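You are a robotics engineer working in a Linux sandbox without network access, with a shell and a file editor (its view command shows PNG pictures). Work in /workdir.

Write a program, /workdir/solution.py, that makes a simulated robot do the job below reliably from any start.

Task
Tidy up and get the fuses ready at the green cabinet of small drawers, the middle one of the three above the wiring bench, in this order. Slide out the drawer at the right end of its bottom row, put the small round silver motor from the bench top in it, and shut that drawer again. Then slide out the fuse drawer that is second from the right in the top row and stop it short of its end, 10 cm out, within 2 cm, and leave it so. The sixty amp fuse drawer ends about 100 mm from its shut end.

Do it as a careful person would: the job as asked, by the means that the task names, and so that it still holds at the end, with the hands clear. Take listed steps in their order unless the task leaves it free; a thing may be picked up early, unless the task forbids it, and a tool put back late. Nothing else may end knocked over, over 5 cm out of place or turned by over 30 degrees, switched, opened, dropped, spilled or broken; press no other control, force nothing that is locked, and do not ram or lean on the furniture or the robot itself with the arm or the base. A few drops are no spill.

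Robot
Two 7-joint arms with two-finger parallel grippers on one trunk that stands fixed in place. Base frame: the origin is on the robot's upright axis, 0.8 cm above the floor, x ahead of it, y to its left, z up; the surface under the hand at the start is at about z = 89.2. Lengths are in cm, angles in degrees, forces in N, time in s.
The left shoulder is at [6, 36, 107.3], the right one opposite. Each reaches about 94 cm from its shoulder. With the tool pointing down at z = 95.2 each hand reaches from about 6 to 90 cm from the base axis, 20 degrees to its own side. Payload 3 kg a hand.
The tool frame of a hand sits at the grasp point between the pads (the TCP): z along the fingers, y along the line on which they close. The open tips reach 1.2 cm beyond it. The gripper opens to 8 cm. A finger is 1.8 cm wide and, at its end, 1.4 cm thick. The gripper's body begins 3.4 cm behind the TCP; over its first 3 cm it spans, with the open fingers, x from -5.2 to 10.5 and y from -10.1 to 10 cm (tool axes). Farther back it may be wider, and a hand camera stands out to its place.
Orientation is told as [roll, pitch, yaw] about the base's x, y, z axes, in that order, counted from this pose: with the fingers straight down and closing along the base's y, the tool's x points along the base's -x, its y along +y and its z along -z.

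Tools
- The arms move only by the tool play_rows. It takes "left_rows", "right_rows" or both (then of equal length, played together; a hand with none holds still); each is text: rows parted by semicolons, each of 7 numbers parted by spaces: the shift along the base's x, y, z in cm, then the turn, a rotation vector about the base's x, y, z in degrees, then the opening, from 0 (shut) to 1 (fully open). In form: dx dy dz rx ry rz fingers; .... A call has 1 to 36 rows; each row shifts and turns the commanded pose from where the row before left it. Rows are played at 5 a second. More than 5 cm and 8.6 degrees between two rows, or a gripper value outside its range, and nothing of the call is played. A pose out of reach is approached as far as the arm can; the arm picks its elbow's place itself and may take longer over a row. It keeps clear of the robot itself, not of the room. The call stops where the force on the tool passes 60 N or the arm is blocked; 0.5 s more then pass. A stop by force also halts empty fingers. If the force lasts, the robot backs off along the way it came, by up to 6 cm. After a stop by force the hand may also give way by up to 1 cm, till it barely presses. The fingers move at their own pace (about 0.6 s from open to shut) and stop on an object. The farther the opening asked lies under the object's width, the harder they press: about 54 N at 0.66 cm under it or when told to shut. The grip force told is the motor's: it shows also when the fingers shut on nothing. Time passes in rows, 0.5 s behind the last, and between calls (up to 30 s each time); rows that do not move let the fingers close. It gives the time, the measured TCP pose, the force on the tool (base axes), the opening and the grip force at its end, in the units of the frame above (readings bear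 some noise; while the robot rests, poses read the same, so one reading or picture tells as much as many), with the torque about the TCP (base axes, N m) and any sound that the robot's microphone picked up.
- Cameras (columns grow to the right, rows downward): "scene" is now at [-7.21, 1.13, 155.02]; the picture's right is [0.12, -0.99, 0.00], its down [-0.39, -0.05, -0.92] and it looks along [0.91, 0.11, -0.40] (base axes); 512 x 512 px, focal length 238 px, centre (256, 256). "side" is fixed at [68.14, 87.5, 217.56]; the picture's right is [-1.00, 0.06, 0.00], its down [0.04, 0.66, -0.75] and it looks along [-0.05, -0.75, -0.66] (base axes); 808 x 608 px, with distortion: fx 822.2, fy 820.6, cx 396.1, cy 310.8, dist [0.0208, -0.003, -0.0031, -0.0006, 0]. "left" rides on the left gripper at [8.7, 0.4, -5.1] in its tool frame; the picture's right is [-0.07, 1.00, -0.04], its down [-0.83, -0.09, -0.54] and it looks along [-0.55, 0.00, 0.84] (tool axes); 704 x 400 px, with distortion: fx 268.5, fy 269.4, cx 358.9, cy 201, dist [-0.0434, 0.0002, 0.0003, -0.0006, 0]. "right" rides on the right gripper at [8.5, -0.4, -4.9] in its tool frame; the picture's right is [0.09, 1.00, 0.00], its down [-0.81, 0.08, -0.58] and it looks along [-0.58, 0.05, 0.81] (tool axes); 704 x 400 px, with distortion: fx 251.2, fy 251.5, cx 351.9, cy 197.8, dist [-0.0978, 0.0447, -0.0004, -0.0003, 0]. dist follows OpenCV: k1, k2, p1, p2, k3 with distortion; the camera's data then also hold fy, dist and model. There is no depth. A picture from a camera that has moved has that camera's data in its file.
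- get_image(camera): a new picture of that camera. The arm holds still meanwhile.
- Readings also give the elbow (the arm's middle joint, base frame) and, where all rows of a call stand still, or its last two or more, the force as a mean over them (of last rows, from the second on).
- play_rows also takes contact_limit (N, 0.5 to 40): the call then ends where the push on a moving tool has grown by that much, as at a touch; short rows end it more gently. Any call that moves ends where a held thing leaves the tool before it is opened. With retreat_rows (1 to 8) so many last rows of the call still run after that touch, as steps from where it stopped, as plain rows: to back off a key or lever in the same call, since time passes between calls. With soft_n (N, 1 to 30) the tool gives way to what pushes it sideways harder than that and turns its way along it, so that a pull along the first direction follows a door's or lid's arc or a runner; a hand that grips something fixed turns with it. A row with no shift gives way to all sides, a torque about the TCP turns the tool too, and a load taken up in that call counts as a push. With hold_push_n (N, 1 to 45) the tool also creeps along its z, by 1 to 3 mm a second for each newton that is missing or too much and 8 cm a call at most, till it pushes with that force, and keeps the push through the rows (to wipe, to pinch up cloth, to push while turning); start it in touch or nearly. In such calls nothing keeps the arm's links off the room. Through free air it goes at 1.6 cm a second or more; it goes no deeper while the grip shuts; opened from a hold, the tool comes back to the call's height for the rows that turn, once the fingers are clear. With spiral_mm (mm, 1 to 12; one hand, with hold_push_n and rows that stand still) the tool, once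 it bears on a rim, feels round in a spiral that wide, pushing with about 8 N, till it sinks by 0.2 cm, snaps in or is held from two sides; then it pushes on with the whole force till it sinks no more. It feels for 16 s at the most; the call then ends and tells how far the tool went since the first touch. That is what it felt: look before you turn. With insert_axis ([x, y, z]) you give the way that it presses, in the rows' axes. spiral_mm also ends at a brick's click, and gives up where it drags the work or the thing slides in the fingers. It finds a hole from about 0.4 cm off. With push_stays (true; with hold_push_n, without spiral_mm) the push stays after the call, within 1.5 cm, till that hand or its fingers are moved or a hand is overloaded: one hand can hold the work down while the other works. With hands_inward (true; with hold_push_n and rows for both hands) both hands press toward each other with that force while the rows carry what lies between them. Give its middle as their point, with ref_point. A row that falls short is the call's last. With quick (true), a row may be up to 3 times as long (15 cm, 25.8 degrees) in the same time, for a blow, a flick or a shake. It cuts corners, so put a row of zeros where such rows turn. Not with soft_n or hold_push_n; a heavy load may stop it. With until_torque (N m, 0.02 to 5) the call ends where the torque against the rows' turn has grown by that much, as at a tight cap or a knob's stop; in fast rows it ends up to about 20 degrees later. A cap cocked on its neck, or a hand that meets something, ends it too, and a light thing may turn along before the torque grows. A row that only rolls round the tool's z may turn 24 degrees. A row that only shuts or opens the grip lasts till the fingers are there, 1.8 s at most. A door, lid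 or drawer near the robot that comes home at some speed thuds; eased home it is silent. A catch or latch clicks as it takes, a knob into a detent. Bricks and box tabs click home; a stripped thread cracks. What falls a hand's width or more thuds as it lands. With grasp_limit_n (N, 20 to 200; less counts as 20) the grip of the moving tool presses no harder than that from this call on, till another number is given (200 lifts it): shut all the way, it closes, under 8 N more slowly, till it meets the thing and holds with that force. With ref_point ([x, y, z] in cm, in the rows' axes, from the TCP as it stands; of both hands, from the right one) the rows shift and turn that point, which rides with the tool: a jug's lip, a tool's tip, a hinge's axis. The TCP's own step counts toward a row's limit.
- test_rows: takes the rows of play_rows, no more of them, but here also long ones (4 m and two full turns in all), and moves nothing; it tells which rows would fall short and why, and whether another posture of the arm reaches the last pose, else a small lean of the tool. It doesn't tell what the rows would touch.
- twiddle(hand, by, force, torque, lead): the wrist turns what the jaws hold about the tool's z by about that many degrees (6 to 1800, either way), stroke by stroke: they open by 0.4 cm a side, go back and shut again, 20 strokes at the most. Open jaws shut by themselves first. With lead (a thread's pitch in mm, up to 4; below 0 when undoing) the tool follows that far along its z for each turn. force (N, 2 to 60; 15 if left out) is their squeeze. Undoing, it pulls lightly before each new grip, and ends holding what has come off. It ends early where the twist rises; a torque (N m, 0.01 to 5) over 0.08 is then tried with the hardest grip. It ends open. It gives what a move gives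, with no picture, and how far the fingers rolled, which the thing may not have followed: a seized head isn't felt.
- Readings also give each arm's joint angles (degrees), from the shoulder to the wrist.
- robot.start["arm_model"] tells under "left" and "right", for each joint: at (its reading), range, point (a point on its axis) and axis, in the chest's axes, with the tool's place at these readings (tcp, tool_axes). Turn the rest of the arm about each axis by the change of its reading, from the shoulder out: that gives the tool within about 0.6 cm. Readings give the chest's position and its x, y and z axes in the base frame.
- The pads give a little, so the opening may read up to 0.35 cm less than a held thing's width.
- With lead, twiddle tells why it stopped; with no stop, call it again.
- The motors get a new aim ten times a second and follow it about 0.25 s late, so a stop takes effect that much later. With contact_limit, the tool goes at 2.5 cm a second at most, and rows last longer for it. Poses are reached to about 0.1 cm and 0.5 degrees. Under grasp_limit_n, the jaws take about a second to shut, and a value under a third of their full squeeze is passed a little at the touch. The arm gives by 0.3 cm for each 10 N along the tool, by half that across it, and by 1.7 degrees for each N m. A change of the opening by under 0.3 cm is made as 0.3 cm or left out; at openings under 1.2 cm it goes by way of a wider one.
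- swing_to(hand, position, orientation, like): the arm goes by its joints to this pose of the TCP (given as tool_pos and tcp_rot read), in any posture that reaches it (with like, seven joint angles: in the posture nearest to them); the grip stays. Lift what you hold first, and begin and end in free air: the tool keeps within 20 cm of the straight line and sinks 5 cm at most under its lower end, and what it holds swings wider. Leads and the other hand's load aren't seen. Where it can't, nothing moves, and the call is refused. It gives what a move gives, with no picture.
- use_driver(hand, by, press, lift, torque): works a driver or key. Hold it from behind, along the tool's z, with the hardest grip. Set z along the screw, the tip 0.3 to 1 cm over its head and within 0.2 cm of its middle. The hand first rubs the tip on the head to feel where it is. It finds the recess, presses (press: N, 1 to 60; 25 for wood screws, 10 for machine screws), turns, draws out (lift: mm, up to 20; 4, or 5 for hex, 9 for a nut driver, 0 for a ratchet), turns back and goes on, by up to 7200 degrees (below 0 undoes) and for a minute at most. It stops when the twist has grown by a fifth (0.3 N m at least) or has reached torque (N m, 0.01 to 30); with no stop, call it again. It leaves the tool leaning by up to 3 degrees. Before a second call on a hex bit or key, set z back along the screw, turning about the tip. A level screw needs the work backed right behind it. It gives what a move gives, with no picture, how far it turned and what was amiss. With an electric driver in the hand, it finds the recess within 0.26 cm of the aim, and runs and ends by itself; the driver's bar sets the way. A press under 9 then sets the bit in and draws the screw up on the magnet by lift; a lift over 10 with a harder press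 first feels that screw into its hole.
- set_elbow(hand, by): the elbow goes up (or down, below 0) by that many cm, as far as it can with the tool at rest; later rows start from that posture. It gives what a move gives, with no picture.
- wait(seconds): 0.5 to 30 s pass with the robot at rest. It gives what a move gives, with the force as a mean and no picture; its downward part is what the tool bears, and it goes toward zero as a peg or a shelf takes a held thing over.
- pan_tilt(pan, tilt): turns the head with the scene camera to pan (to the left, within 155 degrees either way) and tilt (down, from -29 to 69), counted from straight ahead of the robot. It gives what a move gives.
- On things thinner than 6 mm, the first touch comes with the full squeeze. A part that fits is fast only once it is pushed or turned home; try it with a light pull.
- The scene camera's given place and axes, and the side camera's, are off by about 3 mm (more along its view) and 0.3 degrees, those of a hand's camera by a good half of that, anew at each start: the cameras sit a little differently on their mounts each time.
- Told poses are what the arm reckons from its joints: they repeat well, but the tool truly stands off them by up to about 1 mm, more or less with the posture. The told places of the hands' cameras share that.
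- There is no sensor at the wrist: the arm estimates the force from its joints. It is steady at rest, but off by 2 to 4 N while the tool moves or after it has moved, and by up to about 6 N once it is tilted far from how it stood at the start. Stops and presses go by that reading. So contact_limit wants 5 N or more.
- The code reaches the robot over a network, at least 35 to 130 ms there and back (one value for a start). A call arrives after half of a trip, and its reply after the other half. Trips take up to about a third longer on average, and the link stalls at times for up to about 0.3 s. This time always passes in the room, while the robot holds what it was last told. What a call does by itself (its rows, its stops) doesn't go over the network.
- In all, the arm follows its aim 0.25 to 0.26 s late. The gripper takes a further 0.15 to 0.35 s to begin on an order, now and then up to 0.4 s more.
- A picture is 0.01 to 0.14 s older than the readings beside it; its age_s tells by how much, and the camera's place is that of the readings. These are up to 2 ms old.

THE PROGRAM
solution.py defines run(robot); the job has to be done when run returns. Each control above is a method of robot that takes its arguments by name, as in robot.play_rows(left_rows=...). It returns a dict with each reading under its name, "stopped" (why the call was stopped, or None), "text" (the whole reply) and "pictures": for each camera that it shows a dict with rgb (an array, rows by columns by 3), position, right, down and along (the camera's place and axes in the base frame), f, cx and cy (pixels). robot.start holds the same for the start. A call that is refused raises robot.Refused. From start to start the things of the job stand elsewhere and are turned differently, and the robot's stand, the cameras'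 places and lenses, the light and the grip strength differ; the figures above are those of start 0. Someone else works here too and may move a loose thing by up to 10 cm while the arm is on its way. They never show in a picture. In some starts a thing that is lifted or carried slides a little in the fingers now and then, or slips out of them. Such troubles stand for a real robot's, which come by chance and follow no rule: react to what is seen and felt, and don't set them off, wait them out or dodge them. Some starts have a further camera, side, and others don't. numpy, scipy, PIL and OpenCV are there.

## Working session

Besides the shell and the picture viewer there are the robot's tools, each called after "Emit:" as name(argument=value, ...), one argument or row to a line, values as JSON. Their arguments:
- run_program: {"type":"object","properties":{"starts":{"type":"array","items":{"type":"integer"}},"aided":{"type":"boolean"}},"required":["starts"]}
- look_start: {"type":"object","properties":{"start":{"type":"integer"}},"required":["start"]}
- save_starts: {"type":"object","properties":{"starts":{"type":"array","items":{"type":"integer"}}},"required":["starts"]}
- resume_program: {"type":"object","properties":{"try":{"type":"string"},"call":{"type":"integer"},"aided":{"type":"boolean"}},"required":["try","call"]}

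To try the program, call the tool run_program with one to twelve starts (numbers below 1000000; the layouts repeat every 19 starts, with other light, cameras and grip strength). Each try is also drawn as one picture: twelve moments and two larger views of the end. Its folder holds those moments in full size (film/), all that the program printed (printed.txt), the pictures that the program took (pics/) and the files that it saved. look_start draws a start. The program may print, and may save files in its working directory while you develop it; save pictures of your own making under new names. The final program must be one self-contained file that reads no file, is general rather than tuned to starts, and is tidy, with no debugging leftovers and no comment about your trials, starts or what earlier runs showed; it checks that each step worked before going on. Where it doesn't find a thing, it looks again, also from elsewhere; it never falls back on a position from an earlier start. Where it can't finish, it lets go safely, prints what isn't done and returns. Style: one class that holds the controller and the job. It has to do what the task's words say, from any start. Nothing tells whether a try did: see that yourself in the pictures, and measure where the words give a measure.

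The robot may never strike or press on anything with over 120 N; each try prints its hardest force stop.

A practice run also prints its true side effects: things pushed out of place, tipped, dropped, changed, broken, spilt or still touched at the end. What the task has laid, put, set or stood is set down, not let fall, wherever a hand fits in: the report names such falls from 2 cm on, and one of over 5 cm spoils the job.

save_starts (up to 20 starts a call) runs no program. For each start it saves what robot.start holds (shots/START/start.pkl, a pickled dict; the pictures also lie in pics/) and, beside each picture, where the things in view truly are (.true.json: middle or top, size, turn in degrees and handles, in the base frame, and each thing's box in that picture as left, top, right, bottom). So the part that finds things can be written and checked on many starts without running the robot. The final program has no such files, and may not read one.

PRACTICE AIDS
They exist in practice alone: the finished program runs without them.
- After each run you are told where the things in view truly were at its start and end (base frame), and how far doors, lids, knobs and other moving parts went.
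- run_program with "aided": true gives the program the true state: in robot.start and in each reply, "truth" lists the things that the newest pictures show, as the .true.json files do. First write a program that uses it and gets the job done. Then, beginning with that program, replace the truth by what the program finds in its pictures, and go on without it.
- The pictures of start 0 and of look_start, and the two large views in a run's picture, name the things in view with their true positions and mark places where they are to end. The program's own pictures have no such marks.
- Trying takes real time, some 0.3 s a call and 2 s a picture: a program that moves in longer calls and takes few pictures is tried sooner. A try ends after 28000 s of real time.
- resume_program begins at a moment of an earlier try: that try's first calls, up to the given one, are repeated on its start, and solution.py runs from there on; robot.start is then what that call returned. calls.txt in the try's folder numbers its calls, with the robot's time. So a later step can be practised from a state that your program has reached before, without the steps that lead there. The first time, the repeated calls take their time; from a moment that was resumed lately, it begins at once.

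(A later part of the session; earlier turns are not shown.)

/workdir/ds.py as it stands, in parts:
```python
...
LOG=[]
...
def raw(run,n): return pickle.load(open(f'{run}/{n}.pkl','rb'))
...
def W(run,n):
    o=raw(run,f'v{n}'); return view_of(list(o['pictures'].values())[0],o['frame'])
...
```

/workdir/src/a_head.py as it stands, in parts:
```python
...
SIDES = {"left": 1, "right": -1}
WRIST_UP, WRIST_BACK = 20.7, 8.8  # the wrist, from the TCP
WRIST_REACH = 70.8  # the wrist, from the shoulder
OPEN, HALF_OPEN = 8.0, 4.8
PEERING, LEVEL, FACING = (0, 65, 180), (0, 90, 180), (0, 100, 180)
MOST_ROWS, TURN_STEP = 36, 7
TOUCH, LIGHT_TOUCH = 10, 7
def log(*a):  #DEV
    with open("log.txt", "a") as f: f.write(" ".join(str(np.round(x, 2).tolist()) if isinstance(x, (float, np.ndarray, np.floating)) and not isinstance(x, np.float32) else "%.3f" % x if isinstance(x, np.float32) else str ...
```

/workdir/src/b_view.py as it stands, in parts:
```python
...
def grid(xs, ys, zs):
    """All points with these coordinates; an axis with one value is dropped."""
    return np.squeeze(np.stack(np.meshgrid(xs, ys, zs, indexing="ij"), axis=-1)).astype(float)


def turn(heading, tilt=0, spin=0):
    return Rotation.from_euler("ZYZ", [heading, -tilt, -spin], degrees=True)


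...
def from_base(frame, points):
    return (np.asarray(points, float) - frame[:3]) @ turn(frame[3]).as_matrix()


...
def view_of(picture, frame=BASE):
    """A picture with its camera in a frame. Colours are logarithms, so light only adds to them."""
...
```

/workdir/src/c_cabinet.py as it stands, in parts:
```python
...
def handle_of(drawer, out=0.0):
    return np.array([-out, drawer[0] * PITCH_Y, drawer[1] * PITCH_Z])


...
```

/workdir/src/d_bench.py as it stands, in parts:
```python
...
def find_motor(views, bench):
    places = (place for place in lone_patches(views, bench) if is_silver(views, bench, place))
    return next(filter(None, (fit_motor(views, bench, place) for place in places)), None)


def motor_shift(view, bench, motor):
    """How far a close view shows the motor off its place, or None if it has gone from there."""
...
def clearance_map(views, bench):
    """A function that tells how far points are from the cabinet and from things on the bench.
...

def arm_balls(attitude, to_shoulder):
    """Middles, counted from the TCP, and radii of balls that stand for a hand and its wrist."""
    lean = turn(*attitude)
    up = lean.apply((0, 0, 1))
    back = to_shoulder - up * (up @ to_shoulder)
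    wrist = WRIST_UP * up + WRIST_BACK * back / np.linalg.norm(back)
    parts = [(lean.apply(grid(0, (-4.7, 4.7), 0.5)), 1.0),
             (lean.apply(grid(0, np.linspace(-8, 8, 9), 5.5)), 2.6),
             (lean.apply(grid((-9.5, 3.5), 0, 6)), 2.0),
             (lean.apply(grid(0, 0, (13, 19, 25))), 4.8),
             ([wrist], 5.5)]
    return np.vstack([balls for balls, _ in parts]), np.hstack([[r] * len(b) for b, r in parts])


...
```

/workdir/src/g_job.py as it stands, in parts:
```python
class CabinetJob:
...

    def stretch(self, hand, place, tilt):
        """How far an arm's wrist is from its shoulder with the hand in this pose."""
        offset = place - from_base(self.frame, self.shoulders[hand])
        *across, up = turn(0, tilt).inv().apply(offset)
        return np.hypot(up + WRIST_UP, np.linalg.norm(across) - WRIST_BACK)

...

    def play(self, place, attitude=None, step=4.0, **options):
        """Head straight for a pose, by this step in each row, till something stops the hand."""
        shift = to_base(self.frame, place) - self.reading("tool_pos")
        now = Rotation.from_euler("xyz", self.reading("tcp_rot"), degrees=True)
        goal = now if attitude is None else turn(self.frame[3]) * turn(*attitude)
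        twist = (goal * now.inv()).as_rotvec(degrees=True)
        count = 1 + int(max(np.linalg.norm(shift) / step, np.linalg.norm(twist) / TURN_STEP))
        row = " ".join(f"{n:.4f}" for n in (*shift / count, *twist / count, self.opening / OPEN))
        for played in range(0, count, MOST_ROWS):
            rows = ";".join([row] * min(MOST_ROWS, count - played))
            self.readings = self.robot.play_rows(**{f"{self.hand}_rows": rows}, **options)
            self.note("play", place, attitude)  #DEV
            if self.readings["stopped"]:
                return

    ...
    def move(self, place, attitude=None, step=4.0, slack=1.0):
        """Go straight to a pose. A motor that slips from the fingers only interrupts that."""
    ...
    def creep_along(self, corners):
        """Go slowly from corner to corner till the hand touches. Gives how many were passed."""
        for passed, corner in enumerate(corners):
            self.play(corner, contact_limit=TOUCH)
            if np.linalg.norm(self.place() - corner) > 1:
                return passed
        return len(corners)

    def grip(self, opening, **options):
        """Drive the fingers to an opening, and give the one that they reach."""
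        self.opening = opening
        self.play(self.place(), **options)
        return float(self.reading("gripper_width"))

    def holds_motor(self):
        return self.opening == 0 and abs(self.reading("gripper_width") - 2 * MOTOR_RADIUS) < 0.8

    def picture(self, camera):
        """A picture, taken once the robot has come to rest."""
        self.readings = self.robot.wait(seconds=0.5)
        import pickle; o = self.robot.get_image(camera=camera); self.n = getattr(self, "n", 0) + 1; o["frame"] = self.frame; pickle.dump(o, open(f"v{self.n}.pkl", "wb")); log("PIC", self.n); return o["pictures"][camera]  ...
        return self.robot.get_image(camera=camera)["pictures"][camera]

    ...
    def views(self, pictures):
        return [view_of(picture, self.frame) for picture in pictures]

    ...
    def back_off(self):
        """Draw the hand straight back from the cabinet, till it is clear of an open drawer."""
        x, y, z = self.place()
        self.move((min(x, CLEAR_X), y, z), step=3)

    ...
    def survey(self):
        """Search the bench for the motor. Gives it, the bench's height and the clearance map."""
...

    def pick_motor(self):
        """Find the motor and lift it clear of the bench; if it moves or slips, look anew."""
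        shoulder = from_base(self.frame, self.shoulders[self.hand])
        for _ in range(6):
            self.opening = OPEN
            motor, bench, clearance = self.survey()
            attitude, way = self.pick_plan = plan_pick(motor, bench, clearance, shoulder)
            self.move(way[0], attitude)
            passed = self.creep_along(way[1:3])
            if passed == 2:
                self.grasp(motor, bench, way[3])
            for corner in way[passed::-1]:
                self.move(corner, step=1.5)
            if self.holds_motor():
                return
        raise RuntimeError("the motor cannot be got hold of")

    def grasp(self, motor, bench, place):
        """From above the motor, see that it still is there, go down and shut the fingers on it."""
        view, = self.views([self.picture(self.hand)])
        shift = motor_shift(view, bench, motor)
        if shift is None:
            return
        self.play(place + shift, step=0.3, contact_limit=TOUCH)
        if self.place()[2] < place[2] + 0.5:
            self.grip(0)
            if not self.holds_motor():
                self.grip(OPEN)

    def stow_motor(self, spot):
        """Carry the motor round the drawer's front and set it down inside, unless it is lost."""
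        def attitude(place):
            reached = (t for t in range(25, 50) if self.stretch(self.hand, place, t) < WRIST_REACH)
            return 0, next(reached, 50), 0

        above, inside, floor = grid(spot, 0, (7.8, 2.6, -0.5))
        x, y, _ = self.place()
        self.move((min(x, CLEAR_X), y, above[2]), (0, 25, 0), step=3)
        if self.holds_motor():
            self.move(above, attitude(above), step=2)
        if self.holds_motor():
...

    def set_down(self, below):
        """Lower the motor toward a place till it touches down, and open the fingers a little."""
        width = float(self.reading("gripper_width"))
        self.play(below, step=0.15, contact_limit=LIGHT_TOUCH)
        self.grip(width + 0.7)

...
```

Emit:
run_program(
  starts=[13,14,16,17],
  aided=true,
)

```text
start 13: the program ran to its end; ended at 210 s after 145 calls; force stops 0; side effects: none; picture: runs/012_start13/film.png
truly, at the start (base frame, cm): small motor drawer middle [86.9, -4.5, 130.7], slid to 2.56 (shut 0.0, open 13.3); small motor middle [64.4, 1.5, 91.9], turned -102.0 degrees; small motor drawer compartment top [88.1, -4.6, 129.1], turned -96.0 degrees; sixty amp fuse drawer middle [90.4, 4.7, 149.3], slid to 0.0 (shut 0.0, open 13.3); iron end cap drawer middle [86.5, -35.5, 130.7], slid to 0.0 (shut 0.0, open 13.3); tap washer drawer middle [85.6, -45.0, 130.7], slid to 0.0 (shut 0.0, open 13.3); plastic coupling drawer middle [86.5, -35.5, 136.9], slid to 0.0 (shut 0.0, open 13.3); plastic end cap drawer middle [85.6, -45.0, 136.9], slid to 0.0 (shut 0.0, open 13.3); brass tee drawer middle [86.5, -35.5, 143.1], slid to 0.0 (shut 0.0, open 13.3); brass coupling drawer middle [85.6, -45.0, 143.1], slid to 0.0 (shut 0.0, open 13.3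); thread tape drawer middle [84.6, -54.5, 130.7], slid to 0.0 (shut 0.0, open 13.3); iron elbow drawer middle [84.6, -54.5, 136.9], slid to 0.0 (shut 0.0, open 13.3); copper elbow drawer middle [86.5, -35.5, 149.3], slid to 0.0 (shut 0.0, open 13.3); copper tee drawer middle [85.6, -45.0, 149.3], slid to -0.0 (shut 0.0, open 13.3); brass end cap drawer middle [84.6, -54.5, 143.1], slid to 0.0 (shut 0.0, open 13.3); copper lug drawer middle [93.1, 33.1, 130.7], slid to 0.0 (shut 0.0, open 13.3)
truly, at the end (base frame, cm): small motor drawer middle [76.5, -3.5, 130.7], slid to 12.97 (shut 0.0, open 13.3); small motor middle [89.9, 14.8, 91.6], turned 88.0 degrees; small motor drawer compartment top [77.8, -3.6, 129.1], turned -96.0 degrees; sixty amp fuse drawer middle [90.4, 4.7, 149.3], slid to 0.0 (shut 0.0, open 13.3); coil winder reset button middle [40.7, -12.1, 106.0], slid to -0.0 (shut 0.0, open 0.4); coil winder crank middle [44.0, -12.4, 102.2], turned to 0.0 degrees (shut 0.0, open 360.0); magnet wire spool middle [59.2, -13.8, 93.9], turned -96.0 degrees; carburetor jet middle [47.6, -36.8, 92.3], turned -96.0 degrees; test fan rotor middle [41.3, 15.0, 98.3], turned to 0.0 degrees (shut 0.0, open 360.0); test fan middle [44.4, 14.7, 95.1], turned -96.0 degrees; small motor middle [78.3, -3.3, 130.7], turned 11.0 degrees; heat-shrink sleeve middle [41.7, 70.5, 95.3], slid to 0.0 (shut 0.0, open 8.6); water jug middle [30.5, -45.5, 97.8], turned -156.0 degrees; supply connector middle [38.3, 34.0, 92.0], turned -95.0 degrees; wire splice middle [41.3, 66.3, 93.4], turned -96.0 degrees; ultrasonic bath start button middle [63.2, -46.9, 94.3], slid to -0.0 (shut 0.0, open 0.4)
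truly, parts that move: small motor drawer slides from 0 (shut) to 133 (open) mm: 25.6 at the start, 25.1 to 129.7 on the way, 129.7 at the end; sixty amp fuse drawer slides from 0 (shut) to 133 (open) mm: 0 at the start, 0 to 0 on the way, 0 at the end; iron end cap drawer slides from 0 (shut) to 133 (open) mm: 0 at the start, 0 to 0 on the way, 0 at the end; tap washer drawer slides from 0 (shut) to 133 (open) mm: 0 at the start, 0 to 0 on the way, 0 at the end; plastic coupling drawer slides from 0 (shut) to 133 (open) mm: 0 at the start, 0 to 0 on the way, 0 at the end; plastic end cap drawer slides from 0 (shut) to 133 (open) mm: 0 at the start, 0 to 0 on the way, 0 at the end; brass tee drawer slides from 0 (shut) to 133 (open) mm: 0 at the start, 0 to 0 on the way, 0 at the end; brass coupling drawer slides from 0 (shut) to 133 (open) mm: 0 at the start, 0 to 0 on the way, 0 at the end
Stopped: the motor is not to be seen on the bench. Not done: put the motor in it, shut the motor drawer, slide out the fuse drawer.

start 14: the program ran to its end; ended at 461 s after 231 calls; force stops 0; side effects: none; picture: runs/012_start14/film.png
truly, at the start (base frame, cm): small motor drawer middle [86.5, -8.7, 130.1], slid to 2.57 (shut 0.0, open 13.3); small motor middle [65.4, -7.6, 91.2], turned -75.0 degrees; sixty amp fuse drawer middle [89.3, 0.7, 148.7], slid to 0.0 (shut 0.0, open 13.3); iron end cap drawer middle [88.1, -39.7, 130.1], slid to 0.0 (shut 0.0, open 13.3); plastic coupling drawer middle [88.1, -39.7, 136.3], slid to 0.0 (shut 0.0, open 13.3); brass tee drawer middle [88.1, -39.7, 142.5], slid to 0.0 (shut 0.0, open 13.3); tap washer drawer middle [87.9, -49.2, 130.1], slid to 0.0 (shut 0.0, open 13.3); copper lug drawer middle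 [90.1, 29.2, 130.1], slid to 0.0 (shut 0.0, open 13.3); plastic end cap drawer middle [87.9, -49.2, 136.3], slid to 0.0 (shut 0.0, open 13.3); terminal strip drawer middle [90.1, 29.2, 136.3], slid to 0.0 (shut 0.0, open 13.3); coil winder reset button middle [40.9, -19.4, 105.4], slid to -0.0 (shut 0.0, open 0.4); terminal strip middle [91.5, 29.3, 135.4], turned 77.0 degrees; brass coupling drawer middle [87.9, -49.2, 142.5], slid to 0.0 (shut 0.0, open 13.3); red wire nut drawer middle [90.1, 29.2, 142.5], slid to 0.0 (shut 0.0, open 13.3); coil winder crank middle [44.2, -19.5, 101.6], turned to 0.0 degrees (shut 0.0, open 360.0); copper elbow drawer middle [88.1, -39.7, 148.7], slid to 0.0 (shut 0.0, open 13.3)
truly, at the end (base frame, cm): small motor drawer middle [76.3, -8.5, 130.1], slid to 12.77 (shut 0.0, open 13.3); small motor middle [88.2, -6.0, 91.1], turned -91.0 degrees; sixty amp fuse drawer middle [89.3, 0.7, 148.7], slid to 0.0 (shut 0.0, open 13.3); test fan rotor middle [39.6, 7.6, 97.7], turned to 0.0 degrees (shut 0.0, open 360.0); coil winder crank middle [44.2, -19.4, 101.6], turned to -5.8 degrees (shut 0.0, open 360.0); coil winder reset button middle [40.9, -19.4, 105.4], slid to -0.0 (shut 0.0, open 0.4); test fan middle [42.7, 7.6, 94.5], turned -92.0 degrees; magnet wire spool middle [59.4, -19.9, 93.3], turned -92.0 degrees; supply connector lead middle [58.0, 16.1, 90.1]; bench power supply output switch middle [69.6, 15.5, 94.1], turned to -0.0 degrees (shut 0.0, open 50.0); bench power supply voltage dial middle [69.8, 22.8, 95.2], turned to 0.0 degrees (shut 0.0, open 180.0); small motor middle [82.8, -8.5, 130.0], turned -114.0 degrees; heat-shrink sleeve middle [36.3, 63.1, 94.7], slid to 0.0 (shut 0.0, open 8.6); bench power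 supply middle [81.1, 19.5, 97.7], turned -92.0 degrees; heat gun switch middle [66.9, 54.9, 96.2], turned to -0.0 degrees (shut 0.0, open 50.0); wire splice middle [36.2, 58.8, 92.8], turned -92.0 degrees
truly, parts that move: small motor drawer slides from 0 (shut) to 133 (open) mm: 25.7 at the start, 25.7 to 127.7 on the way, 127.7 at the end; sixty amp fuse drawer slides from 0 (shut) to 133 (open) mm: 0 at the start, 0 to 0 on the way, 0 at the end; iron end cap drawer slides from 0 (shut) to 133 (open) mm: 0 at the start, 0 to 0 on the way, 0 at the end; plastic coupling drawer slides from 0 (shut) to 133 (open) mm: 0 at the start, 0 to 0 on the way, 0 at the end; brass tee drawer slides from 0 (shut) to 133 (open) mm: 0 at the start, 0 to 0 on the way, 0 at the end; tap washer drawer slides from 0 (shut) to 133 (open) mm: 0 at the start, 0 to 0 on the way, 0 at the end; copper lug drawer slides from 0 (shut) to 133 (open) mm: 0 at the start, 0 to 0 on the way, 0 at the end; plastic end cap drawer slides from 0 (shut) to 133 (open) mm: 0 at the start, 0 to 0 on the way, 0 at the end
Stopped: the motor cannot be got hold of. Not done: put the motor in it, shut the motor drawer, slide out the fuse drawer.

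start 16: the program ran to its end; ended at 410 s after 251 calls; force stops 0; side effects: none; picture: runs/012_start16/film.png
truly, at the start (base frame, cm): small motor drawer middle [87.6, 4.3, 129.6], slid to 2.54 (shut 0.0, open 13.3); small motor middle [69.7, 7.6, 90.8], turned -101.0 degrees; small motor drawer compartment top [88.8, 4.4, 128.0], turned -85.0 degrees; sixty amp fuse drawer middle [89.3, 14.0, 148.2], slid to 0.0 (shut 0.0, open 13.3); copper lug drawer middle [86.9, 42.4, 129.6], slid to 0.0 (shut 0.0, open 13.3); heat sink drawer middle [87.7, 32.9, 129.6], slid to 0.0 (shut 0.0, open 13.3); terminal strip drawer middle [86.9, 42.4, 135.8], slid to 0.0 (shut 0.0, open 13.3); cable gland drawer middle [87.7, 32.9, 135.8], slid to -0.0 (shut 0.0, open 13.3); red wire nut drawer middle [86.9, 42.4, 142.0], slid to 0.0 (shut 0.0, open 13.3); blue wire nut drawer middle [87.7, 32.9, 142.0], slid to 0.0 (shut 0.0, open 13.3); toggle switch drawer middle [88.5, 23.5, 129.6], slid to 0.0 (shut 0.0, open 13.3); grommet drawer middle [88.5, 23.5, 135.8], slid to 0.0 (shut 0.0, open 13.3); twenty amp fuse drawer middle [86.9, 42.4, 148.2], slid to 0.0 (shut 0.0, open 13.3); brass coupling middle [90.8, -36.0, 141.4], turned -33.0 degrees; thirty amp fuse drawer middle [87.7, 32.9, 148.2], slid to 0.0 (shut 0.0, open 13.3); grey wire nut drawer middle [88.5, 23.5, 142.0], slid to 0.0 (shut 0.0, open 13.3)
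truly, at the end (base frame, cm): small motor drawer middle [90.1, 4.5, 129.6], slid to -0.0 (shut 0.0, open 13.3); small motor middle [88.0, 4.2, 129.3], turned -90.0 degrees; small motor drawer compartment top [91.3, 4.6, 128.0], turned -85.0 degrees; sixty amp fuse drawer middle [79.5, 13.2, 148.2], slid to 9.85 (shut 0.0, open 13.3); relay middle [86.6, 5.3, 141.7], turned 143.0 degrees; water jug middle [43.3, -45.8, 96.7], turned -145.0 degrees; yellow wire nut drawer middle [90.1, 4.5, 148.2], slid to 0.0 (shut 0.0, open 13.3); capacitor drawer middle [89.3, 14.0, 142.0], slid to 0.0 (shut 0.0, open 13.3); relay drawer middle [90.1, 4.5, 142.0], slid to 0.0 (shut 0.0, open 13.3); wire spool middle [90.3, 7.7, 155.6], turned -17.0 degrees; relay middle [91.3, 4.4, 141.7], turned 61.0 degrees; ferrite ring drawer middle [89.3, 14.0, 135.8], slid to 0.0 (shut 0.0, open 13.3); forty amp fuse drawer middle [88.5, 23.5, 148.2], slid to 0.0 (shut 0.0, open 13.3); dial knob drawer middle [90.1, 4.5, 135.8], slid to 0.0 (shut 0.0, open 13.3); grey wire nut drawer middle [88.5, 23.5, 142.0], slid to 0.0 (shut 0.0, open 13.3); dial knob middle [91.0, 6.7, 135.2], turned 38.0 degrees
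truly, parts that move: small motor drawer slides from 0 (shut) to 133 (open) mm: 25.4 at the start, -0 to 129.5 on the way, -0 at the end; sixty amp fuse drawer slides from 0 (shut) to 133 (open) mm: 0 at the start, 0 to 98.8 on the way, 98.5 at the end; copper lug drawer slides from 0 (shut) to 133 (open) mm: 0 at the start, 0 to 0 on the way, 0 at the end; heat sink drawer slides from 0 (shut) to 133 (open) mm: 0 at the start, 0 to 0 on the way, 0 at the end; terminal strip drawer slides from 0 (shut) to 133 (open) mm: 0 at the start, 0 to 0 on the way, 0 at the end; cable gland drawer slides from 0 (shut) to 133 (open) mm: -0 at the start, -0 to -0 on the way, -0 at the end; red wire nut drawer slides from 0 (shut) to 133 (open) mm: 0 at the start, 0 to 0 on the way, 0 at the end; blue wire nut drawer slides from 0 (shut) to 133 (open) mm: 0 at the start, 0 to 0 on the way, 0 at the end
The motor is put away, and the fuse drawer stands 10.0 cm out.

start 17: the program ran to its end; ended at 315 s after 192 calls; force stops 0; side effects: small motor was dropped, not set down; picture: runs/012_start17/film.png
truly, at the start (base frame, cm): small motor drawer middle [81.1, -7.9, 130.2], slid to 2.62 (shut 0.0, open 13.3); small motor middle [58.2, -3.5, 91.3], turned -75.0 degrees; sixty amp fuse drawer middle [84.3, 1.5, 148.8], slid to 0.0 (shut 0.0, open 13.3); iron end cap drawer middle [82.0, -38.9, 130.2], slid to 0.0 (shut 0.0, open 13.3); plastic coupling drawer middle [82.0, -38.9, 136.4], slid to 0.0 (shut 0.0, open 13.3); tap washer drawer middle [81.4, -48.4, 130.2], slid to 0.0 (shut 0.0, open 13.3); brass tee drawer middle [82.0, -38.9, 142.6], slid to 0.0 (shut 0.0, open 13.3); plastic end cap drawer middle [81.4, -48.4, 136.4], slid to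 0.0 (shut 0.0, open 13.3); copper lug drawer middle [85.9, 30.0, 130.2], slid to 0.0 (shut 0.0, open 13.3); brass coupling drawer middle [81.4, -48.4, 142.6], slid to 0.0 (shut 0.0, open 13.3); terminal strip drawer middle [85.9, 30.0, 136.4], slid to 0.0 (shut 0.0, open 13.3); copper elbow drawer middle [82.0, -38.9, 148.8], slid to 0.0 (shut 0.0, open 13.3); red wire nut drawer middle [85.9, 30.0, 142.6], slid to 0.0 (shut 0.0, open 13.3); heat sink drawer middle [85.4, 20.5, 130.2], slid to 0.0 (shut 0.0, open 13.3); thread tape drawer middle [80.9, -57.9, 130.2], slid to 0.0 (shut 0.0, open 13.3); cable gland drawer middle [85.4, 20.5, 136.4], slid to 0.0 (shut 0.0, open 13.3)
truly, at the end (base frame, cm): small motor drawer middle [83.7, -8.0, 130.2], slid to -0.0 (shut 0.0, open 13.3); small motor middle [81.0, -7.9, 129.8], turned -94.0 degrees; small motor drawer compartment top [85.0, -8.1, 128.5], turned -93.0 degrees; sixty amp fuse drawer middle [74.1, 2.1, 148.8], slid to 10.2 (shut 0.0, open 13.3); sixty amp fuse middle [75.2, 2.8, 147.6], turned 95.0 degrees; relay middle [80.5, -6.8, 142.2], turned 111.0 degrees; capacitor middle [82.0, -1.2, 142.7], turned 99.0 degrees; capacitor middle [82.6, 3.3, 142.7], turned 118.0 degrees; yellow wire nut drawer middle [83.7, -8.0, 148.8], slid to 0.0 (shut 0.0, open 13.3); wire spool middle [83.5, -4.9, 156.2], turned 5.0 degrees; capacitor drawer middle [84.3, 1.5, 142.6], slid to 0.0 (shut 0.0, open 13.3); grey wire nut middle [82.1, 10.3, 142.1], turned -115.0 degrees; relay drawer middle [83.7, -8.0, 142.6], slid to 0.0 (shut 0.0, open 13.3); relay middle [85.0, -8.3, 142.2], turned 53.0 degrees; ferrite ring drawer middle [84.3, 1.5, 136.4], slid to 0.0 (shut 0.0, open 13.3); dial knob drawer middle [83.7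, -8.0, 136.4], slid to 0.0 (shut 0.0, open 13.3)
truly, parts that move: small motor drawer slides from 0 (shut) to 133 (open) mm: 26.2 at the start, -0 to 130.6 on the way, -0 at the end; sixty amp fuse drawer slides from 0 (shut) to 133 (open) mm: 0 at the start, 0 to 102 on the way, 102 at the end; iron end cap drawer slides from 0 (shut) to 133 (open) mm: 0 at the start, 0 to 0 on the way, 0 at the end; plastic coupling drawer slides from 0 (shut) to 133 (open) mm: 0 at the start, 0 to 0 on the way, 0 at the end; tap washer drawer slides from 0 (shut) to 133 (open) mm: 0 at the start, 0 to 0 on the way, 0 at the end; brass tee drawer slides from 0 (shut) to 133 (open) mm: 0 at the start, 0 to 0 on the way, 0 at the end; plastic end cap drawer slides from 0 (shut) to 133 (open) mm: 0 at the start, 0 to 0 on the way, 0 at the end; copper lug drawer slides from 0 (shut) to 133 (open) mm: 0 at the start, 0 to 0 on the way, 0 at the end
The motor is put away, and the fuse drawer stands 10.2 cm out.
```

```bash
cd /workdir && for s in 13 14 16 17; do echo == $s; grep -E "^(FOUND|DROP|plan|still|added|patch|silver|poses)|stopped|PIC" runs/012_start$s/log.txt | grep -v "^PIC" | sed -e 's/stopped in row.*hand)://' -e 's/ F \[.*\] w / w /' | cut -c1-150; done; grep -h "^play" runs/012_start*/log.txt | awk '{for(i=1;i<=NF;i++) if($i=="err" && $(i+1)>0.8) print}' | grep -v stopped | cut -c1-170 | head
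```

```text
== 13
patch 0.139 [-17.0, 3.88, -37.55]
silver 0.710 0.265
poses 0.95 [-17.0, 3.7, -38.97, 1.36] 0.89 [-16.48, 3.94, -38.87, 1.38, -75.94]
FOUND [-17.0, 3.7, -38.97] None
patch 0.146 [-17.0, 3.62, -37.4]
silver 0.815 0.290
poses 0.95 [-17.01, 3.68, -38.87, 1.37] 0.87 [-17.39, 3.64, -38.28, 1.42, 2.52]
FOUND [-17.01, 3.68, -38.87] None
patch 0.147 [-17.0, 3.75, -37.55]
silver 0.760 0.257
poses 0.95 [-17.07, 3.72, -38.92, 1.35] 0.87 [-17.25, 3.48, -38.44, 1.4, 36.92]
FOUND [-17.07, 3.72, -38.92] None
plan [10.0, 15.0, 0.0] [-20.0, 3.72, -18.35] -3.88 2.69 2
still 0.98 [0.13, -0.02]
DROP
added 0.0
FOUND None None
patch 0.100 [-46.25, 33.75, -37.5]
silver 0.061 0.190
patch 0.050 [-14.25, 49.88, -38.5]
silver -0.035 0.110
FOUND None None
patch 0.048 [-13.5, -43.38, -38.1]
silver 0.261 0.159
poses 0.67 [-13.69, -42.99, -39.09, 1.27] 0.64 [-13.03, -43.06, -38.76, 1.12, -105.26]
FOUND None None
== 14
patch 0.188 [-15.5, 0.38, -37.55]
silver 0.801 0.232
poses 0.98 [-15.46, 0.39, -39.12, 1.34] 0.89 [-15.75, 0.53, -38.48, 1.36, -14.95]
FOUND [-15.46, 0.39, -39.12] None
patch 0.166 [-15.75, 0.25, -37.45]
silver 0.862 0.255
poses 0.97 [-15.63, 0.41, -38.94, 1.31] 0.89 [-15.98, 0.39, -38.35, 1.36, -2.43]
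FOUND [-15.63, 0.41, -38.94] None
patch 0.186 [-15.38, 0.25, -37.6]
silver 0.771 0.238
poses 0.98 [-15.41, 0.29, -39.15, 1.33] 0.86 [-15.71, 0.06, -38.51, 1.35, 26.22]
FOUND [-15.41, 0.29, -39.15] None
plan [20.0, 15.0, 0.0] [-20.0, 0.29, -18.4] -3.17 2.35 2
still 0.19 [-3.73, 0.75]
patch 0.152 [-9.25, -5.88, -37.55]
silver 0.764 0.251
poses 0.97 [-9.32, -5.84, -39.02, 1.33] 0.89 [-9.47, -5.6, -38.44, 1.4, -38.41]
FOUND [-9.32, -5.84, -39.02] None
plan [-10.0, 5.0, 0.0] [-20.0, 2.16, -18.35] 7.1 1.16 2
still 0.99 [0.04, 0.03]
DROP
added 0.0
patch 0.079 [6.75, 2.88, -37.55]
silver 0.808 0.319
poses 0.88 [7.64, 2.72, -39.63, 1.38] 0.96 [7.05, 2.72, -39.01, 1.41, 0.32]
FOUND [7.05, 2.72, -39.01] 0.32
plan [-0.0, 15.0, 0.0] [-20.0, 6.72, -18.35] -1.76 3.05 15
patch 0.081 [7.5, 2.62, -38.05]
silver 0.746 0.334
poses 0.89 [7.59, 2.76, -39.58, 1.38] 0.96 [7.02, 2.72, -38.99, 1.4, 0.31]
FOUND [7.02, 2.72, -38.99] 0.31
plan [-0.0, 15.0, 0.0] [-20.0, 6.72, -18.35] -1.77 3.05 15
play r 282.6 [4.55, 3.1, -33.38]  err 2.51 w 7.95 q [14, 68, 23, 30, -29, 70, 30] e [36, -24, 111]  the arm was blocked (upper arm on something outsid
patch 0.080 [6.88, 2.75, -37.55]
silver 0.687 0.326
poses 0.89 [7.56, 2.73, -39.56, 1.37] 0.96 [7.09, 2.74, -39.02, 1.39, -0.53]
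FOUND [7.09, 2.74, -39.02] -0.53
plan [-0.0, 15.0, 0.0] [-20.0, 6.74, -18.35] -1.75 3.05 15
play r 324.5 [4.81, 2.53, -33.74]  err 2.32 w 7.95 q [14, 68, 23, 31, -29, 69, 30] e [36, -25, 111]  the arm was blocked (upper arm on something outsi
patch 0.079 [6.75, 2.88, -37.55]
silver 0.747 0.315
poses 0.89 [7.56, 2.74, -39.56, 1.39] 0.95 [7.01, 2.72, -39.0, 1.42, -0.02]
FOUND [7.01, 2.72, -39.0] -0.02
plan [-0.0, 15.0, 0.0] [-20.0, 6.72, -18.35] -1.77 3.05 15
play r 366.3 [4.68, 2.75, -33.31]  err 2.34 w 7.95 q [13, 67, 24, 32, -29, 69, 30] e [36, -25, 112]  the arm was blocked (upper arm on something outsi
patch 0.084 [7.38, 2.5, -38.1]
silver 0.803 0.329
poses 0.89 [7.61, 2.75, -39.62, 1.35] 0.96 [7.05, 2.71, -39.04, 1.4, 0.43]
FOUND [7.05, 2.71, -39.04] 0.43
plan [-0.0, 15.0, 0.0] [-20.0, 6.71, -18.4] -1.76 3.05 15
play r 408.2 [5.16, 2.24, -31.56]  err 2.68 w 7.95 q [14, 69, 25, 26, -30, 72, 29] e [36, -24, 111]  the arm was blocked (upper arm on something outsi
patch 0.081 [7.5, 2.75, -38.05]
silver 0.760 0.342
poses 0.89 [7.71, 2.75, -39.63, 1.34] 0.96 [7.07, 2.73, -39.02, 1.4, -0.2]
FOUND [7.07, 2.73, -39.02] -0.2
plan [-0.0, 15.0, 0.0] [-20.0, 6.73, -18.35] -1.76 3.05 15
play r 450.2 [4.74, 2.37, -33.39]  err 2.36 w 7.95 q [13, 70, 30, 28, -35, 72, 30] e [36, -24, 111]  the arm was blocked (upper arm on something outsi
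== 16
patch 0.170 [-11.5, 5.0, -37.45]
silver 0.785 0.275
poses 0.97 [-11.59, 4.84, -38.94, 1.25] 0.87 [-11.88, 5.04, -38.4, 1.35, -19.95]
FOUND [-11.59, 4.84, -38.94] None
patch 0.166 [-11.5, 4.88, -37.5]
silver 0.717 0.261
poses 0.97 [-11.63, 4.83, -38.96, 1.24] 0.88 [-11.95, 4.67, -38.44, 1.35, 16.8]
FOUND [-11.63, 4.83, -38.96] None
patch 0.152 [-11.5, 4.75, -37.5]
silver 0.810 0.307
poses 0.96 [-11.56, 4.81, -38.94, 1.26] 0.87 [-12.02, 5.04, -38.3, 1.34, -21.6]
FOUND [-11.56, 4.81, -38.94] None
plan [0.0, 15.0, 0.0] [-20.0, 4.81, -18.3] -3.63 2.7 2
still 0.98 [0.38, -0.05]
play l 131.8 [-21.96, 4.82, -2.01] (0, 25, 0) err 0.04 w 0.0 q [-26, -6, 55, 100, -8, 63, 37] e [9, 30, 139]  the held thing left the tool; the comman
DROP
added 0.0
patch 0.149 [-6.62, 5.38, -37.4]
silver 0.825 0.280
poses 0.96 [-6.7, 5.32, -38.86, 1.26] 0.87 [-7.09, 5.19, -38.32, 1.35, 12.25]
FOUND [-6.7, 5.32, -38.86] None
plan [0.0, 15.0, 0.0] [-20.0, 5.32, -18.2] -3.17 3.0 2
still 0.98 [0.34, -0.07]
play l 200.3 [-6.61, 5.4, -33.64]  err 0.46 w 0.0 q [-9, 41, 41, 89, -42, 50, 50] e [32, 34, 126]  the held thing left the tool; the commanded pose is
patch 0.149 [-6.62, 5.38, -37.45]
silver 0.825 0.286
poses 0.97 [-6.66, 5.32, -38.89, 1.27] 0.88 [-6.97, 5.2, -38.4, 1.35, 15.54]
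FOUND [-6.66, 5.32, -38.89] None
plan [0.0, 15.0, 0.0] [-20.0, 5.32, -18.25] -3.17 3.0 2
still 0.98 [0.35, -0.04]
DROP
added 0.0
patch 0.115 [-20.88, 4.88, -38.45]
silver 0.486 0.246
poses 0.84 [-21.04, 5.07, -39.69, 1.47] 0.96 [-21.23, 5.04, -39.07, 1.39, 0.11]
FOUND [-21.23, 5.04, -39.07] 0.11
plan [0.0, 5.0, 0.0] [-21.23, 5.04, -18.25] -1.25 2.44 2
still 0.96 [0.12, -0.22]
play l 336.6 [-7.69, 0.15, 1.54]  err 2.04 w 2.37 q [-4, 41, 69, 51, -63, 86, 47] e [29, 29, 128]  the force on the tool changed by as much as was ask
added 18.33
play l 375.7 [-0.12, -0.05, -0.09]  err 0.71 w 2.21 q [-115, -37, 119, 74, -94, 12, -52] e [22, 18, 129]  the force on the tool changed by as much as 
== 17
patch 0.166 [-17.12, 3.12, -37.4]
silver 0.552 0.213
poses 0.97 [-17.29, 3.17, -38.82, 1.27] 0.83 [-17.39, 2.97, -38.3, 1.34, 30.73]
FOUND [-17.29, 3.17, -38.82] None
patch 0.171 [-17.12, 3.12, -37.35]
silver 0.610 0.225
poses 0.96 [-17.27, 3.16, -38.83, 1.27] 0.87 [-17.59, 3.33, -38.26, 1.34, -19.27]
FOUND [-17.27, 3.16, -38.83] None
patch 0.158 [-17.0, 3.0, -37.4]
silver 0.685 0.204
poses 0.98 [-17.33, 3.21, -38.82, 1.28] 0.84 [-17.01, 3.0, -38.51, 1.35, 57.76]
FOUND [-17.33, 3.21, -38.82] None
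plan [20.0, 15.0, 0.0] [-20.0, 3.21, -18.2] -3.63 2.87 2
still 0.98 [0.3, 0.13]
DROP
added 0.0
patch 0.080 [1.88, 4.75, -37.9]
silver 0.756 0.289
poses 0.84 [2.2, 4.48, -39.67, 1.41] 0.95 [1.61, 4.48, -38.99, 1.39, 2.27]
FOUND [1.61, 4.48, -38.99] 2.27
plan [-0.0, 15.0, 0.0] [-20.0, 4.48, -18.2] -2.18 3.05 15
still 0.96 [0.16, 0.12]
play r 219.3 [-7.62, 0.01, 1.23]  err 1.73 w 2.45 q [-10, 16, 48, 74, -27, 75, 40] e [20, -32, 136]  the force on the tool changed by as much as was a
added 17.1
play r 257.8 [-0.07, 0.07, -0.17]  err 0.72 w 2.18 q [-25, 17, 59, 97, -120, 43, -69] e [21, -35, 136]  the force on the tool changed by as much as wa
play r 242.0 [4.96, 2.64, -33.18]  err 2.1 F [0.5, 0.8, 0.2] w 7.95 q [14, 70, 26, 28, -32, 71, 30] e [36, -24, 111] 
```

```bash
cd /workdir && python - <<'E'
p='/workdir/src/d_bench.py'; s=open(p).read()
a=s.index('def arm_balls')
s=s[:a]+'''# Planning the way to the motor.

def wrist_of(attitude, to_shoulder):
    """Where the wrist is, counted from the TCP."""
    up = turn(*attitude).apply((0, 0, 1))
    back = to_shoulder - up * (up @ to_shoulder)
    return WRIST_UP * up + WRIST_BACK * back / np.linalg.norm(back)


def spare_reach(attitude, to_shoulder):
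    """How much farther the arm could stretch."""
    return ARM_LENGTH - np.linalg.norm(to_shoulder - wrist_of(attitude, to_shoulder))


def arm_balls(attitude, to_shoulder):
    """Middles, counted from the TCP, and radii of balls that stand for a hand and its forearm."""
    lean, wrist = turn(*attitude), wrist_of(attitude, to_shoulder)
    span = to_shoulder - wrist
    elbow = wrist + span / 2 + (0, 0, np.sqrt(ARM_LENGTH ** 2 - span @ span) / 2)
    parts = {"fingers": (lean.apply(grid(0, (-4.7, 4.7), 0.5)), 1.0),
             "body": (lean.apply(grid(0, np.linspace(-8, 8, 9), 5.5)), 2.6),
             "camera": (lean.apply(grid((-9.5, 3.5), 0, 6)), 2.0),
             "neck": (lean.apply(grid(0, 0, (13, 19, 25))), 4.8),
             "forearm": (np.linspace(wrist, elbow, 5), 5.5)}.values()
    return np.vstack([balls for balls, _ in parts]), np.hstack([[r] * len(b) for b, r in parts])


def plan_pick(motor, bench, clearance, shoulder, blocked):
    """The clearest way to the motor: down in front of the open drawer, in below it, and down.

    Gives the hand's attitude and the four corners of the way, or None. Headings like the blocked
    ones are left out.
    """
    def askew(heading):
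        return 0 if motor.heading is None else abs((heading - motor.heading + 90) % 180 - 90)

    def allowed(attitude):
        untried = all(abs(attitude[0] - heading) > 25 for heading in blocked)
        return untried and askew(attitude[0]) < 30 and spare_reach(attitude, shoulder - grasp) > 1

    def cost(plan):
        (heading, tilt, _), way = plan
        balls, radii = arm_balls(plan[0], shoulder - grasp)
        places = np.linspace(way[:-1], way[1:], 7).reshape(-1, 1, 3)
        lack = np.maximum(3 + radii - clearance(places + balls), 0).max(axis=0)
        effort = 0.03 * abs(heading) + 0.3 * abs(tilt - 15) + 0.1 * np.linalg.norm(way[1] - way[2])
        return np.sum(lack ** 3) + 0.03 * askew(heading) ** 2 + effort

    x, y, _ = motor.middle
    grasp = (x, y, bench + (2.45 if motor.heading is None else 1.9))
    gates = [(min(x, limit), y + side) for limit in (-20, -24) for side in (0, -4, 4, -8, 8)]
    ways = [np.array([(*gate, bench + 22), (*gate, bench + 7), (x, y, bench + 7), grasp])
            for gate in gates]
    headings = np.sign(shoulder[1]) * np.arange(-110, 70, 10)
    attitudes = filter(allowed, itertools.product(headings, (5, 15, 25), [0]))
    plan = min(itertools.product(attitudes, ways), key=cost, default=None)  #DEV
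    if plan: balls, radii = arm_balls(plan[0], shoulder - grasp); c = (clearance(np.linspace(plan[1][:-1], plan[1][1:], 7).reshape(-1, 1, 3) + balls) - radii).min(0); log("plan", np.array(plan[0]), plan[1][0], cost(plan), c.min(), c.argmin())  #DEV
    return plan  #DEV
    return min(itertools.product(attitudes, ways), key=cost, default=None)
'''
open(p,'w').write(s)
p='/workdir/src/a_head.py'; s=open(p).read()
s=s.replace('WRIST_REACH = 70.8  # the wrist, from the shoulder','ARM_LENGTH = 71.8  # from the shoulder to the wrist')
open(p,'w').write(s)
p='/workdir/src/g_job.py'; s=open(p).read()
a=s.index('    def stretch'); b=s.index('    def play(')
s=s[:a]+'''    def shoulder(self, hand):
        return from_base(self.frame, self.shoulders[hand])

    def nearest_hand(self, drawer):
        return min(SIDES, key=lambda hand: np.linalg.norm(self.shoulder(hand) - handle_of(drawer)))

    def leaning(self, place, least):
        """The attitude that leans toward the cabinet just enough for the arm to reach a place."""
        to_shoulder = self.shoulder(self.hand) - place
        attitudes = [(0, tilt, 0) for tilt in range(least, 51)]
        return next((one for one in attitudes if spare_reach(one, to_shoulder) > 1), attitudes[-1])

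'''+s[b:]
a=s.index('    def pick_motor'); b=s.index('    def set_down')
s=s[:a]+'''    def pick_motor(self):
        """Find the motor and lift it clear of the bench; if it moves or slips, look anew."""
        blocked = []
        for _ in range(6):
            self.opening = OPEN
            motor, bench, clearance = self.survey()
            self.pick_plan = plan_pick(motor, bench, clearance, self.shoulder(self.hand), blocked)
            if self.pick_plan is None:
                raise RuntimeError("the motor is out of reach")
            attitude, way = self.pick_plan
            self.move(way[0], attitude)
            passed = self.creep_along(way[1:3])
            if passed < 2 or not self.grasp(motor, bench, way[3]):
                blocked.append(attitude[0])
            for corner in way[passed::-1]:
                self.move(corner, step=1.5)
            if self.holds_motor():
                return
        raise RuntimeError("the motor cannot be got hold of")

    def grasp(self, motor, bench, place):
        """If the motor is still below the hand, take it. Gives False if something is in the way."""
        view, = self.views([self.picture(self.hand)])
        shift = motor_shift(view, bench, motor)
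        if shift is not None:
            self.play(place + shift, step=0.3, contact_limit=TOUCH)
            if self.place()[2] > place[2] + 0.5:
                return False
            self.grip(0)
            if not self.holds_motor():
                self.grip(OPEN)
        return True

    def stow_motor(self, spot):
        """Carry the motor round the drawer's front and set it down inside, unless it is lost.

        On the way up it is kept as upright as the arm's reach allows.
        """
        (_, tilt, _), way = self.pick_plan
        below, beside = grid(*way[0][:2], (-4, 7.8))
        above, inside, floor = grid(spot, 0, (7.8, 2.6, -0.5))
        for place, least in ((below, tilt), (beside, tilt), (above, STOW_TILT)):
            if self.holds_motor():
                self.move(place, self.leaning(place, least), step=2.5)
        if self.holds_motor():
            self.play(inside, self.leaning(inside, STOW_TILT), step=0.4, contact_limit=TOUCH)
            if not self.readings["stopped"]:
                self.set_down(floor)
            self.move(above, self.leaning(above, STOW_TILT), step=1)
        self.back_off()
        if self.holds_motor():
            raise RuntimeError("something in the drawer is in the motor's way")

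'''+s[b:]
open(p,'w').write(s)
p='/workdir/src/a_head.py'; s=open(p).read()
s=s.replace("MOST_ROWS, TURN_STEP","STOW_TILT = 25  # keeps a hand in the open drawer off the drawers above\nMOST_ROWS, TURN_STEP")
open(p,'w').write(s)
E
cat > tv13.py <<'E'
exec(open('ds.py').read())
import json
for k,run in enumerate(sorted(glob.glob('runs/009_*')+glob.glob('runs/010_*')+glob.glob('runs/012_*'))):
    if k%2!=int(sys.argv[1]): continue
    L=open(run+'/log.txt').read().splitlines(); last=None
    for i,l in enumerate(L):
        if l.startswith('bench'):
            old=[x for x in L[i:i+8] if x.startswith('plan')]
            if not old: continue
            n=int(L[i-1].split()[1]); b=float(l.split()[1]); hand=L[i-2].split()[1]
            vs=[W(run,k) for k in range(n-3,n+1)]; fr=raw(run,f'v{n}')['frame']
            head=view_of(list(raw(run,'v1')['pictures'].values())[0],fr)
            m=find_motor(vs,b)
            if last is not None and np.linalg.norm(last-m.middle)<1: continue
            last=m.middle; cl=clearance_map(vs+[head],b); sh=from_base(fr,(6,36*(1 if hand=='l' else -1),107.3))
            t=time.time(); p=plan_pick(m,b,cl,sh,[]); t=time.time()-t
            need=p and [next(t for t in range(0,60) if spare_reach((0,t,0),sh-q)>1) for q in ((*p[1][0][:2],-4),(*p[1][0][:2],7.8),(-7.6,0,7.8),(-7.6,0,2.6))]
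            print(run[5:],hand,m.middle[:2].round(0),'OLD',old[0][5:],'NEW',p and '%s %s %.1f %.1f %d'%LOG[-1][1:],need,p and [round(spare_reach(p[0],sh-q),1) for q in p[1][2:]],flush=True)
E
(python tv13.py 0 > /tmp/a0 & python tv13.py 1 > /tmp/a1; wait); cat /tmp/a0 /tmp/a1 | sort | sed 's/np.float64//g'
```

```text
009_start10 r [-17.   4.] OLD [10.0, 15.0, 0.0] [-20.0, 4.2, -18.75] -3.89 2.81 2 NEW [10. 15.  0.] [-20.     4.2  -18.75] 0.6 2.8 2 [0, 18, 34, 25] [(17.4), (17.8)]
009_start10 r [-23.   3.] OLD [-60.0, 15.0, 0.0] [-22.95, 3.45, -18.75] -2.7 3.68 11 NEW [-60.  15.   0.] [-22.95   3.45 -18.75] 1.8 3.7 11 [0, 12, 34, 25] [(16.7), (17.4)]
009_start11 r [-19.   5.] OLD [-0.0, 15.0, 0.0] [-20.0, 5.03, -18.35] -4.3 2.62 2 NEW [-0. 15.  0.] [-20.     5.03 -18.35] 0.2 2.6 2 [1, 24, 40, 31] [(15.9), (16.4)]
009_start27 r [-18.   6.] OLD [-0.0, 15.0, 0.0] [-20.0, 5.66, -18.15] -4.26 2.84 2 NEW [-0. 15.  0.] [-20.     5.66 -18.15] 0.2 2.8 2 [0, 17, 35, 27] [(16.2), (16.6)]
009_start27 r [-20.  -2.] OLD [-60.0, 15.0, 0.0] [-20.24, -2.1, -18.15] 25.61 0.22 2 NEW [-60.  25.   0.] [-20.24  -2.1  -18.15] 20.1 0.7 2 [0, 9, 35, 27] [(17.8), (18.2)]
009_start31 l [-18.   3.] OLD [30.0, 15.0, 0.0] [-20.0, 2.96, -18.25] -3.35 3.39 2 NEW [30. 15.  0.] [-20.     2.96 -18.25] 1.1 3.4 2 [0, 0, 25, 15] [(22.8), (23.4)]
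009_start31 l [-23.   0.] OLD [-60.0, 15.0, 0.0] [-23.13, 0.49, -18.3] -2.7 2.86 11 NEW [-60.  15.   0.] [-23.13   0.49 -18.3 ] 1.8 2.9 11 [0, 0, 25, 15] [(28.6), (29.2)]
010_start38 r [-17.   4.] OLD [-0.0, 15.0, 0.0] [-20.0, 4.21, -19.05] -3.92 2.38 2 NEW [-0. 15.  0.] [-20.     4.21 -19.05] 0.6 2.4 2 [0, 18, 35, 26] [(16.0), (16.4)]
010_start39 l [-12.  -1.] OLD [10.0, 15.0, 0.0] [-20.0, 7.15, -17.75] -3.07 3.06 2 NEW [10. 15.  0.] [-20.     7.15 -17.75] 1.4 3.1 2 [0, 0, 28, 18] [(16.6), (17.2)]
010_start39 l [-17.   5.] OLD [0.0, 15.0, 0.0] [-20.0, 4.68, -17.75] -4.17 2.65 2 NEW [ 0. 15.  0.] [-20.     4.68 -17.75] 0.3 2.7 2 [0, 0, 28, 18] [(24.6), (25.2)]
010_start40 r [-14.   2.] OLD [10.0, 15.0, 0.0] [-20.0, 5.7, -18.85] -3.48 2.97 2 NEW [10. 15.  0.] [-20.     5.7  -18.85] 1.0 3.0 2 [0, 18, 31, 22] [(17.6), (18.1)]
010_start41 l [-19.   4.] OLD [-30.0, 15.0, 0.0] [-20.0, 3.55, -18.5] -3.51 2.73 2 NEW [-30.  15.   0.] [-20.     3.55 -18.5 ] 1.0 2.7 2 [0, 7, 32, 24] [(24.6), (25.2)]
010_start42 r [-14.   1.] OLD [10.0, 15.0, 0.0] [-20.0, 5.48, -18.7] -3.45 2.59 2 NEW [10. 15.  0.] [-20.     5.48 -18.7 ] 1.0 2.6 2 [0, 22, 39, 30] [(15.0), (15.4)]
010_start43 r [-18.   4.] OLD [20.0, 15.0, 0.0] [-20.0, 3.79, -18.6] -3.61 2.49 2 NEW [20. 15.  0.] [-20.     3.79 -18.6 ] 0.9 2.5 2 [0, 11, 29, 20] [(21.6), (22.0)]
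010_start44 l [-13.   4.] OLD [0.0, 15.0, 0.0] [-20.0, 4.18, -18.2] -3.81 3.26 2 NEW [ 0. 15.  0.] [-20.     4.18 -18.2 ] 0.7 3.3 2 [0, 0, 24, 15] [(22.1), (22.5)]
010_start45 r [-17.   5.] OLD [-0.0, 15.0, 0.0] [-20.0, 4.76, -18.65] -4.15 2.89 2 NEW [-0. 15.  0.] [-20.     4.76 -18.65] 0.3 2.9 2 [0, 16, 32, 23] [(17.6), (18.0)]
012_start13 r [-17.   4.] OLD [10.0, 15.0, 0.0] [-20.0, 3.72, -18.35] -3.88 2.69 2 NEW [10. 15.  0.] [-20.     3.72 -18.35] 0.6 2.7 2 [0, 24, 40, 31] [(15.2), (15.7)]
012_start14 r [-15.   0.] OLD [20.0, 15.0, 0.0] [-20.0, 0.29, -18.4] -3.17 2.35 2 NEW [20. 15.  0.] [-20.     0.29 -18.4 ] 1.3 2.4 2 [0, 9, 31, 22] [(19.5), (20.0)]
012_start14 r [-9. -6.] OLD [-10.0, 5.0, 0.0] [-20.0, 2.16, -18.35] 7.1 1.16 2 NEW [-10.   5.   0.] [-20.     2.16 -18.35] 11.6 1.2 2 [0, 11, 31, 22] [(12.7), (13.2)]
012_start14 r [7. 3.] OLD [-0.0, 15.0, 0.0] [-20.0, 6.72, -18.35] -1.76 3.05 15 NEW [10. 25.  0.] [-20.     6.72 -18.35] 15.0 1.4 19 [0, 17, 31, 22] [(1.1), (1.3)]
012_start16 l [-12.   5.] OLD [0.0, 15.0, 0.0] [-20.0, 4.81, -18.3] -3.63 2.7 2 NEW [ 0. 15.  0.] [-20.     4.81 -18.3 ] 0.9 2.7 2 [0, 10, 39, 30] [(14.9), (15.3)]
012_start16 l [-21.   5.] OLD [0.0, 5.0, 0.0] [-21.23, 5.04, -18.25] -1.25 2.44 2 NEW [0. 5. 0.] [-21.23   5.04 -18.25] 3.3 2.4 2 [0, 7, 39, 30] [(20.1), (20.7)]
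012_start16 l [-7.  5.] OLD [0.0, 15.0, 0.0] [-20.0, 5.32, -18.2] -3.17 3.0 2 NEW [ 0. 15.  0.] [-20.     5.32 -18.2 ] 1.3 3.0 2 [0, 9, 39, 30] [(11.0), (11.3)]
012_start17 r [-17.   3.] OLD [20.0, 15.0, 0.0] [-20.0, 3.21, -18.2] -3.63 2.87 2 NEW [20. 15.  0.] [-20.     3.21 -18.2 ] 0.9 2.9 2 [0, 4, 22, 13] [(23.5), (23.9)]
012_start17 r [2. 4.] OLD [-0.0, 15.0, 0.0] [-20.0, 4.48, -18.2] -2.18 3.05 15 NEW [-0. 15.  0.] [-20.     4.48 -18.2 ] 2.3 3.1 15 [0, 6, 22, 13] [(6.3), (6.7)]
```

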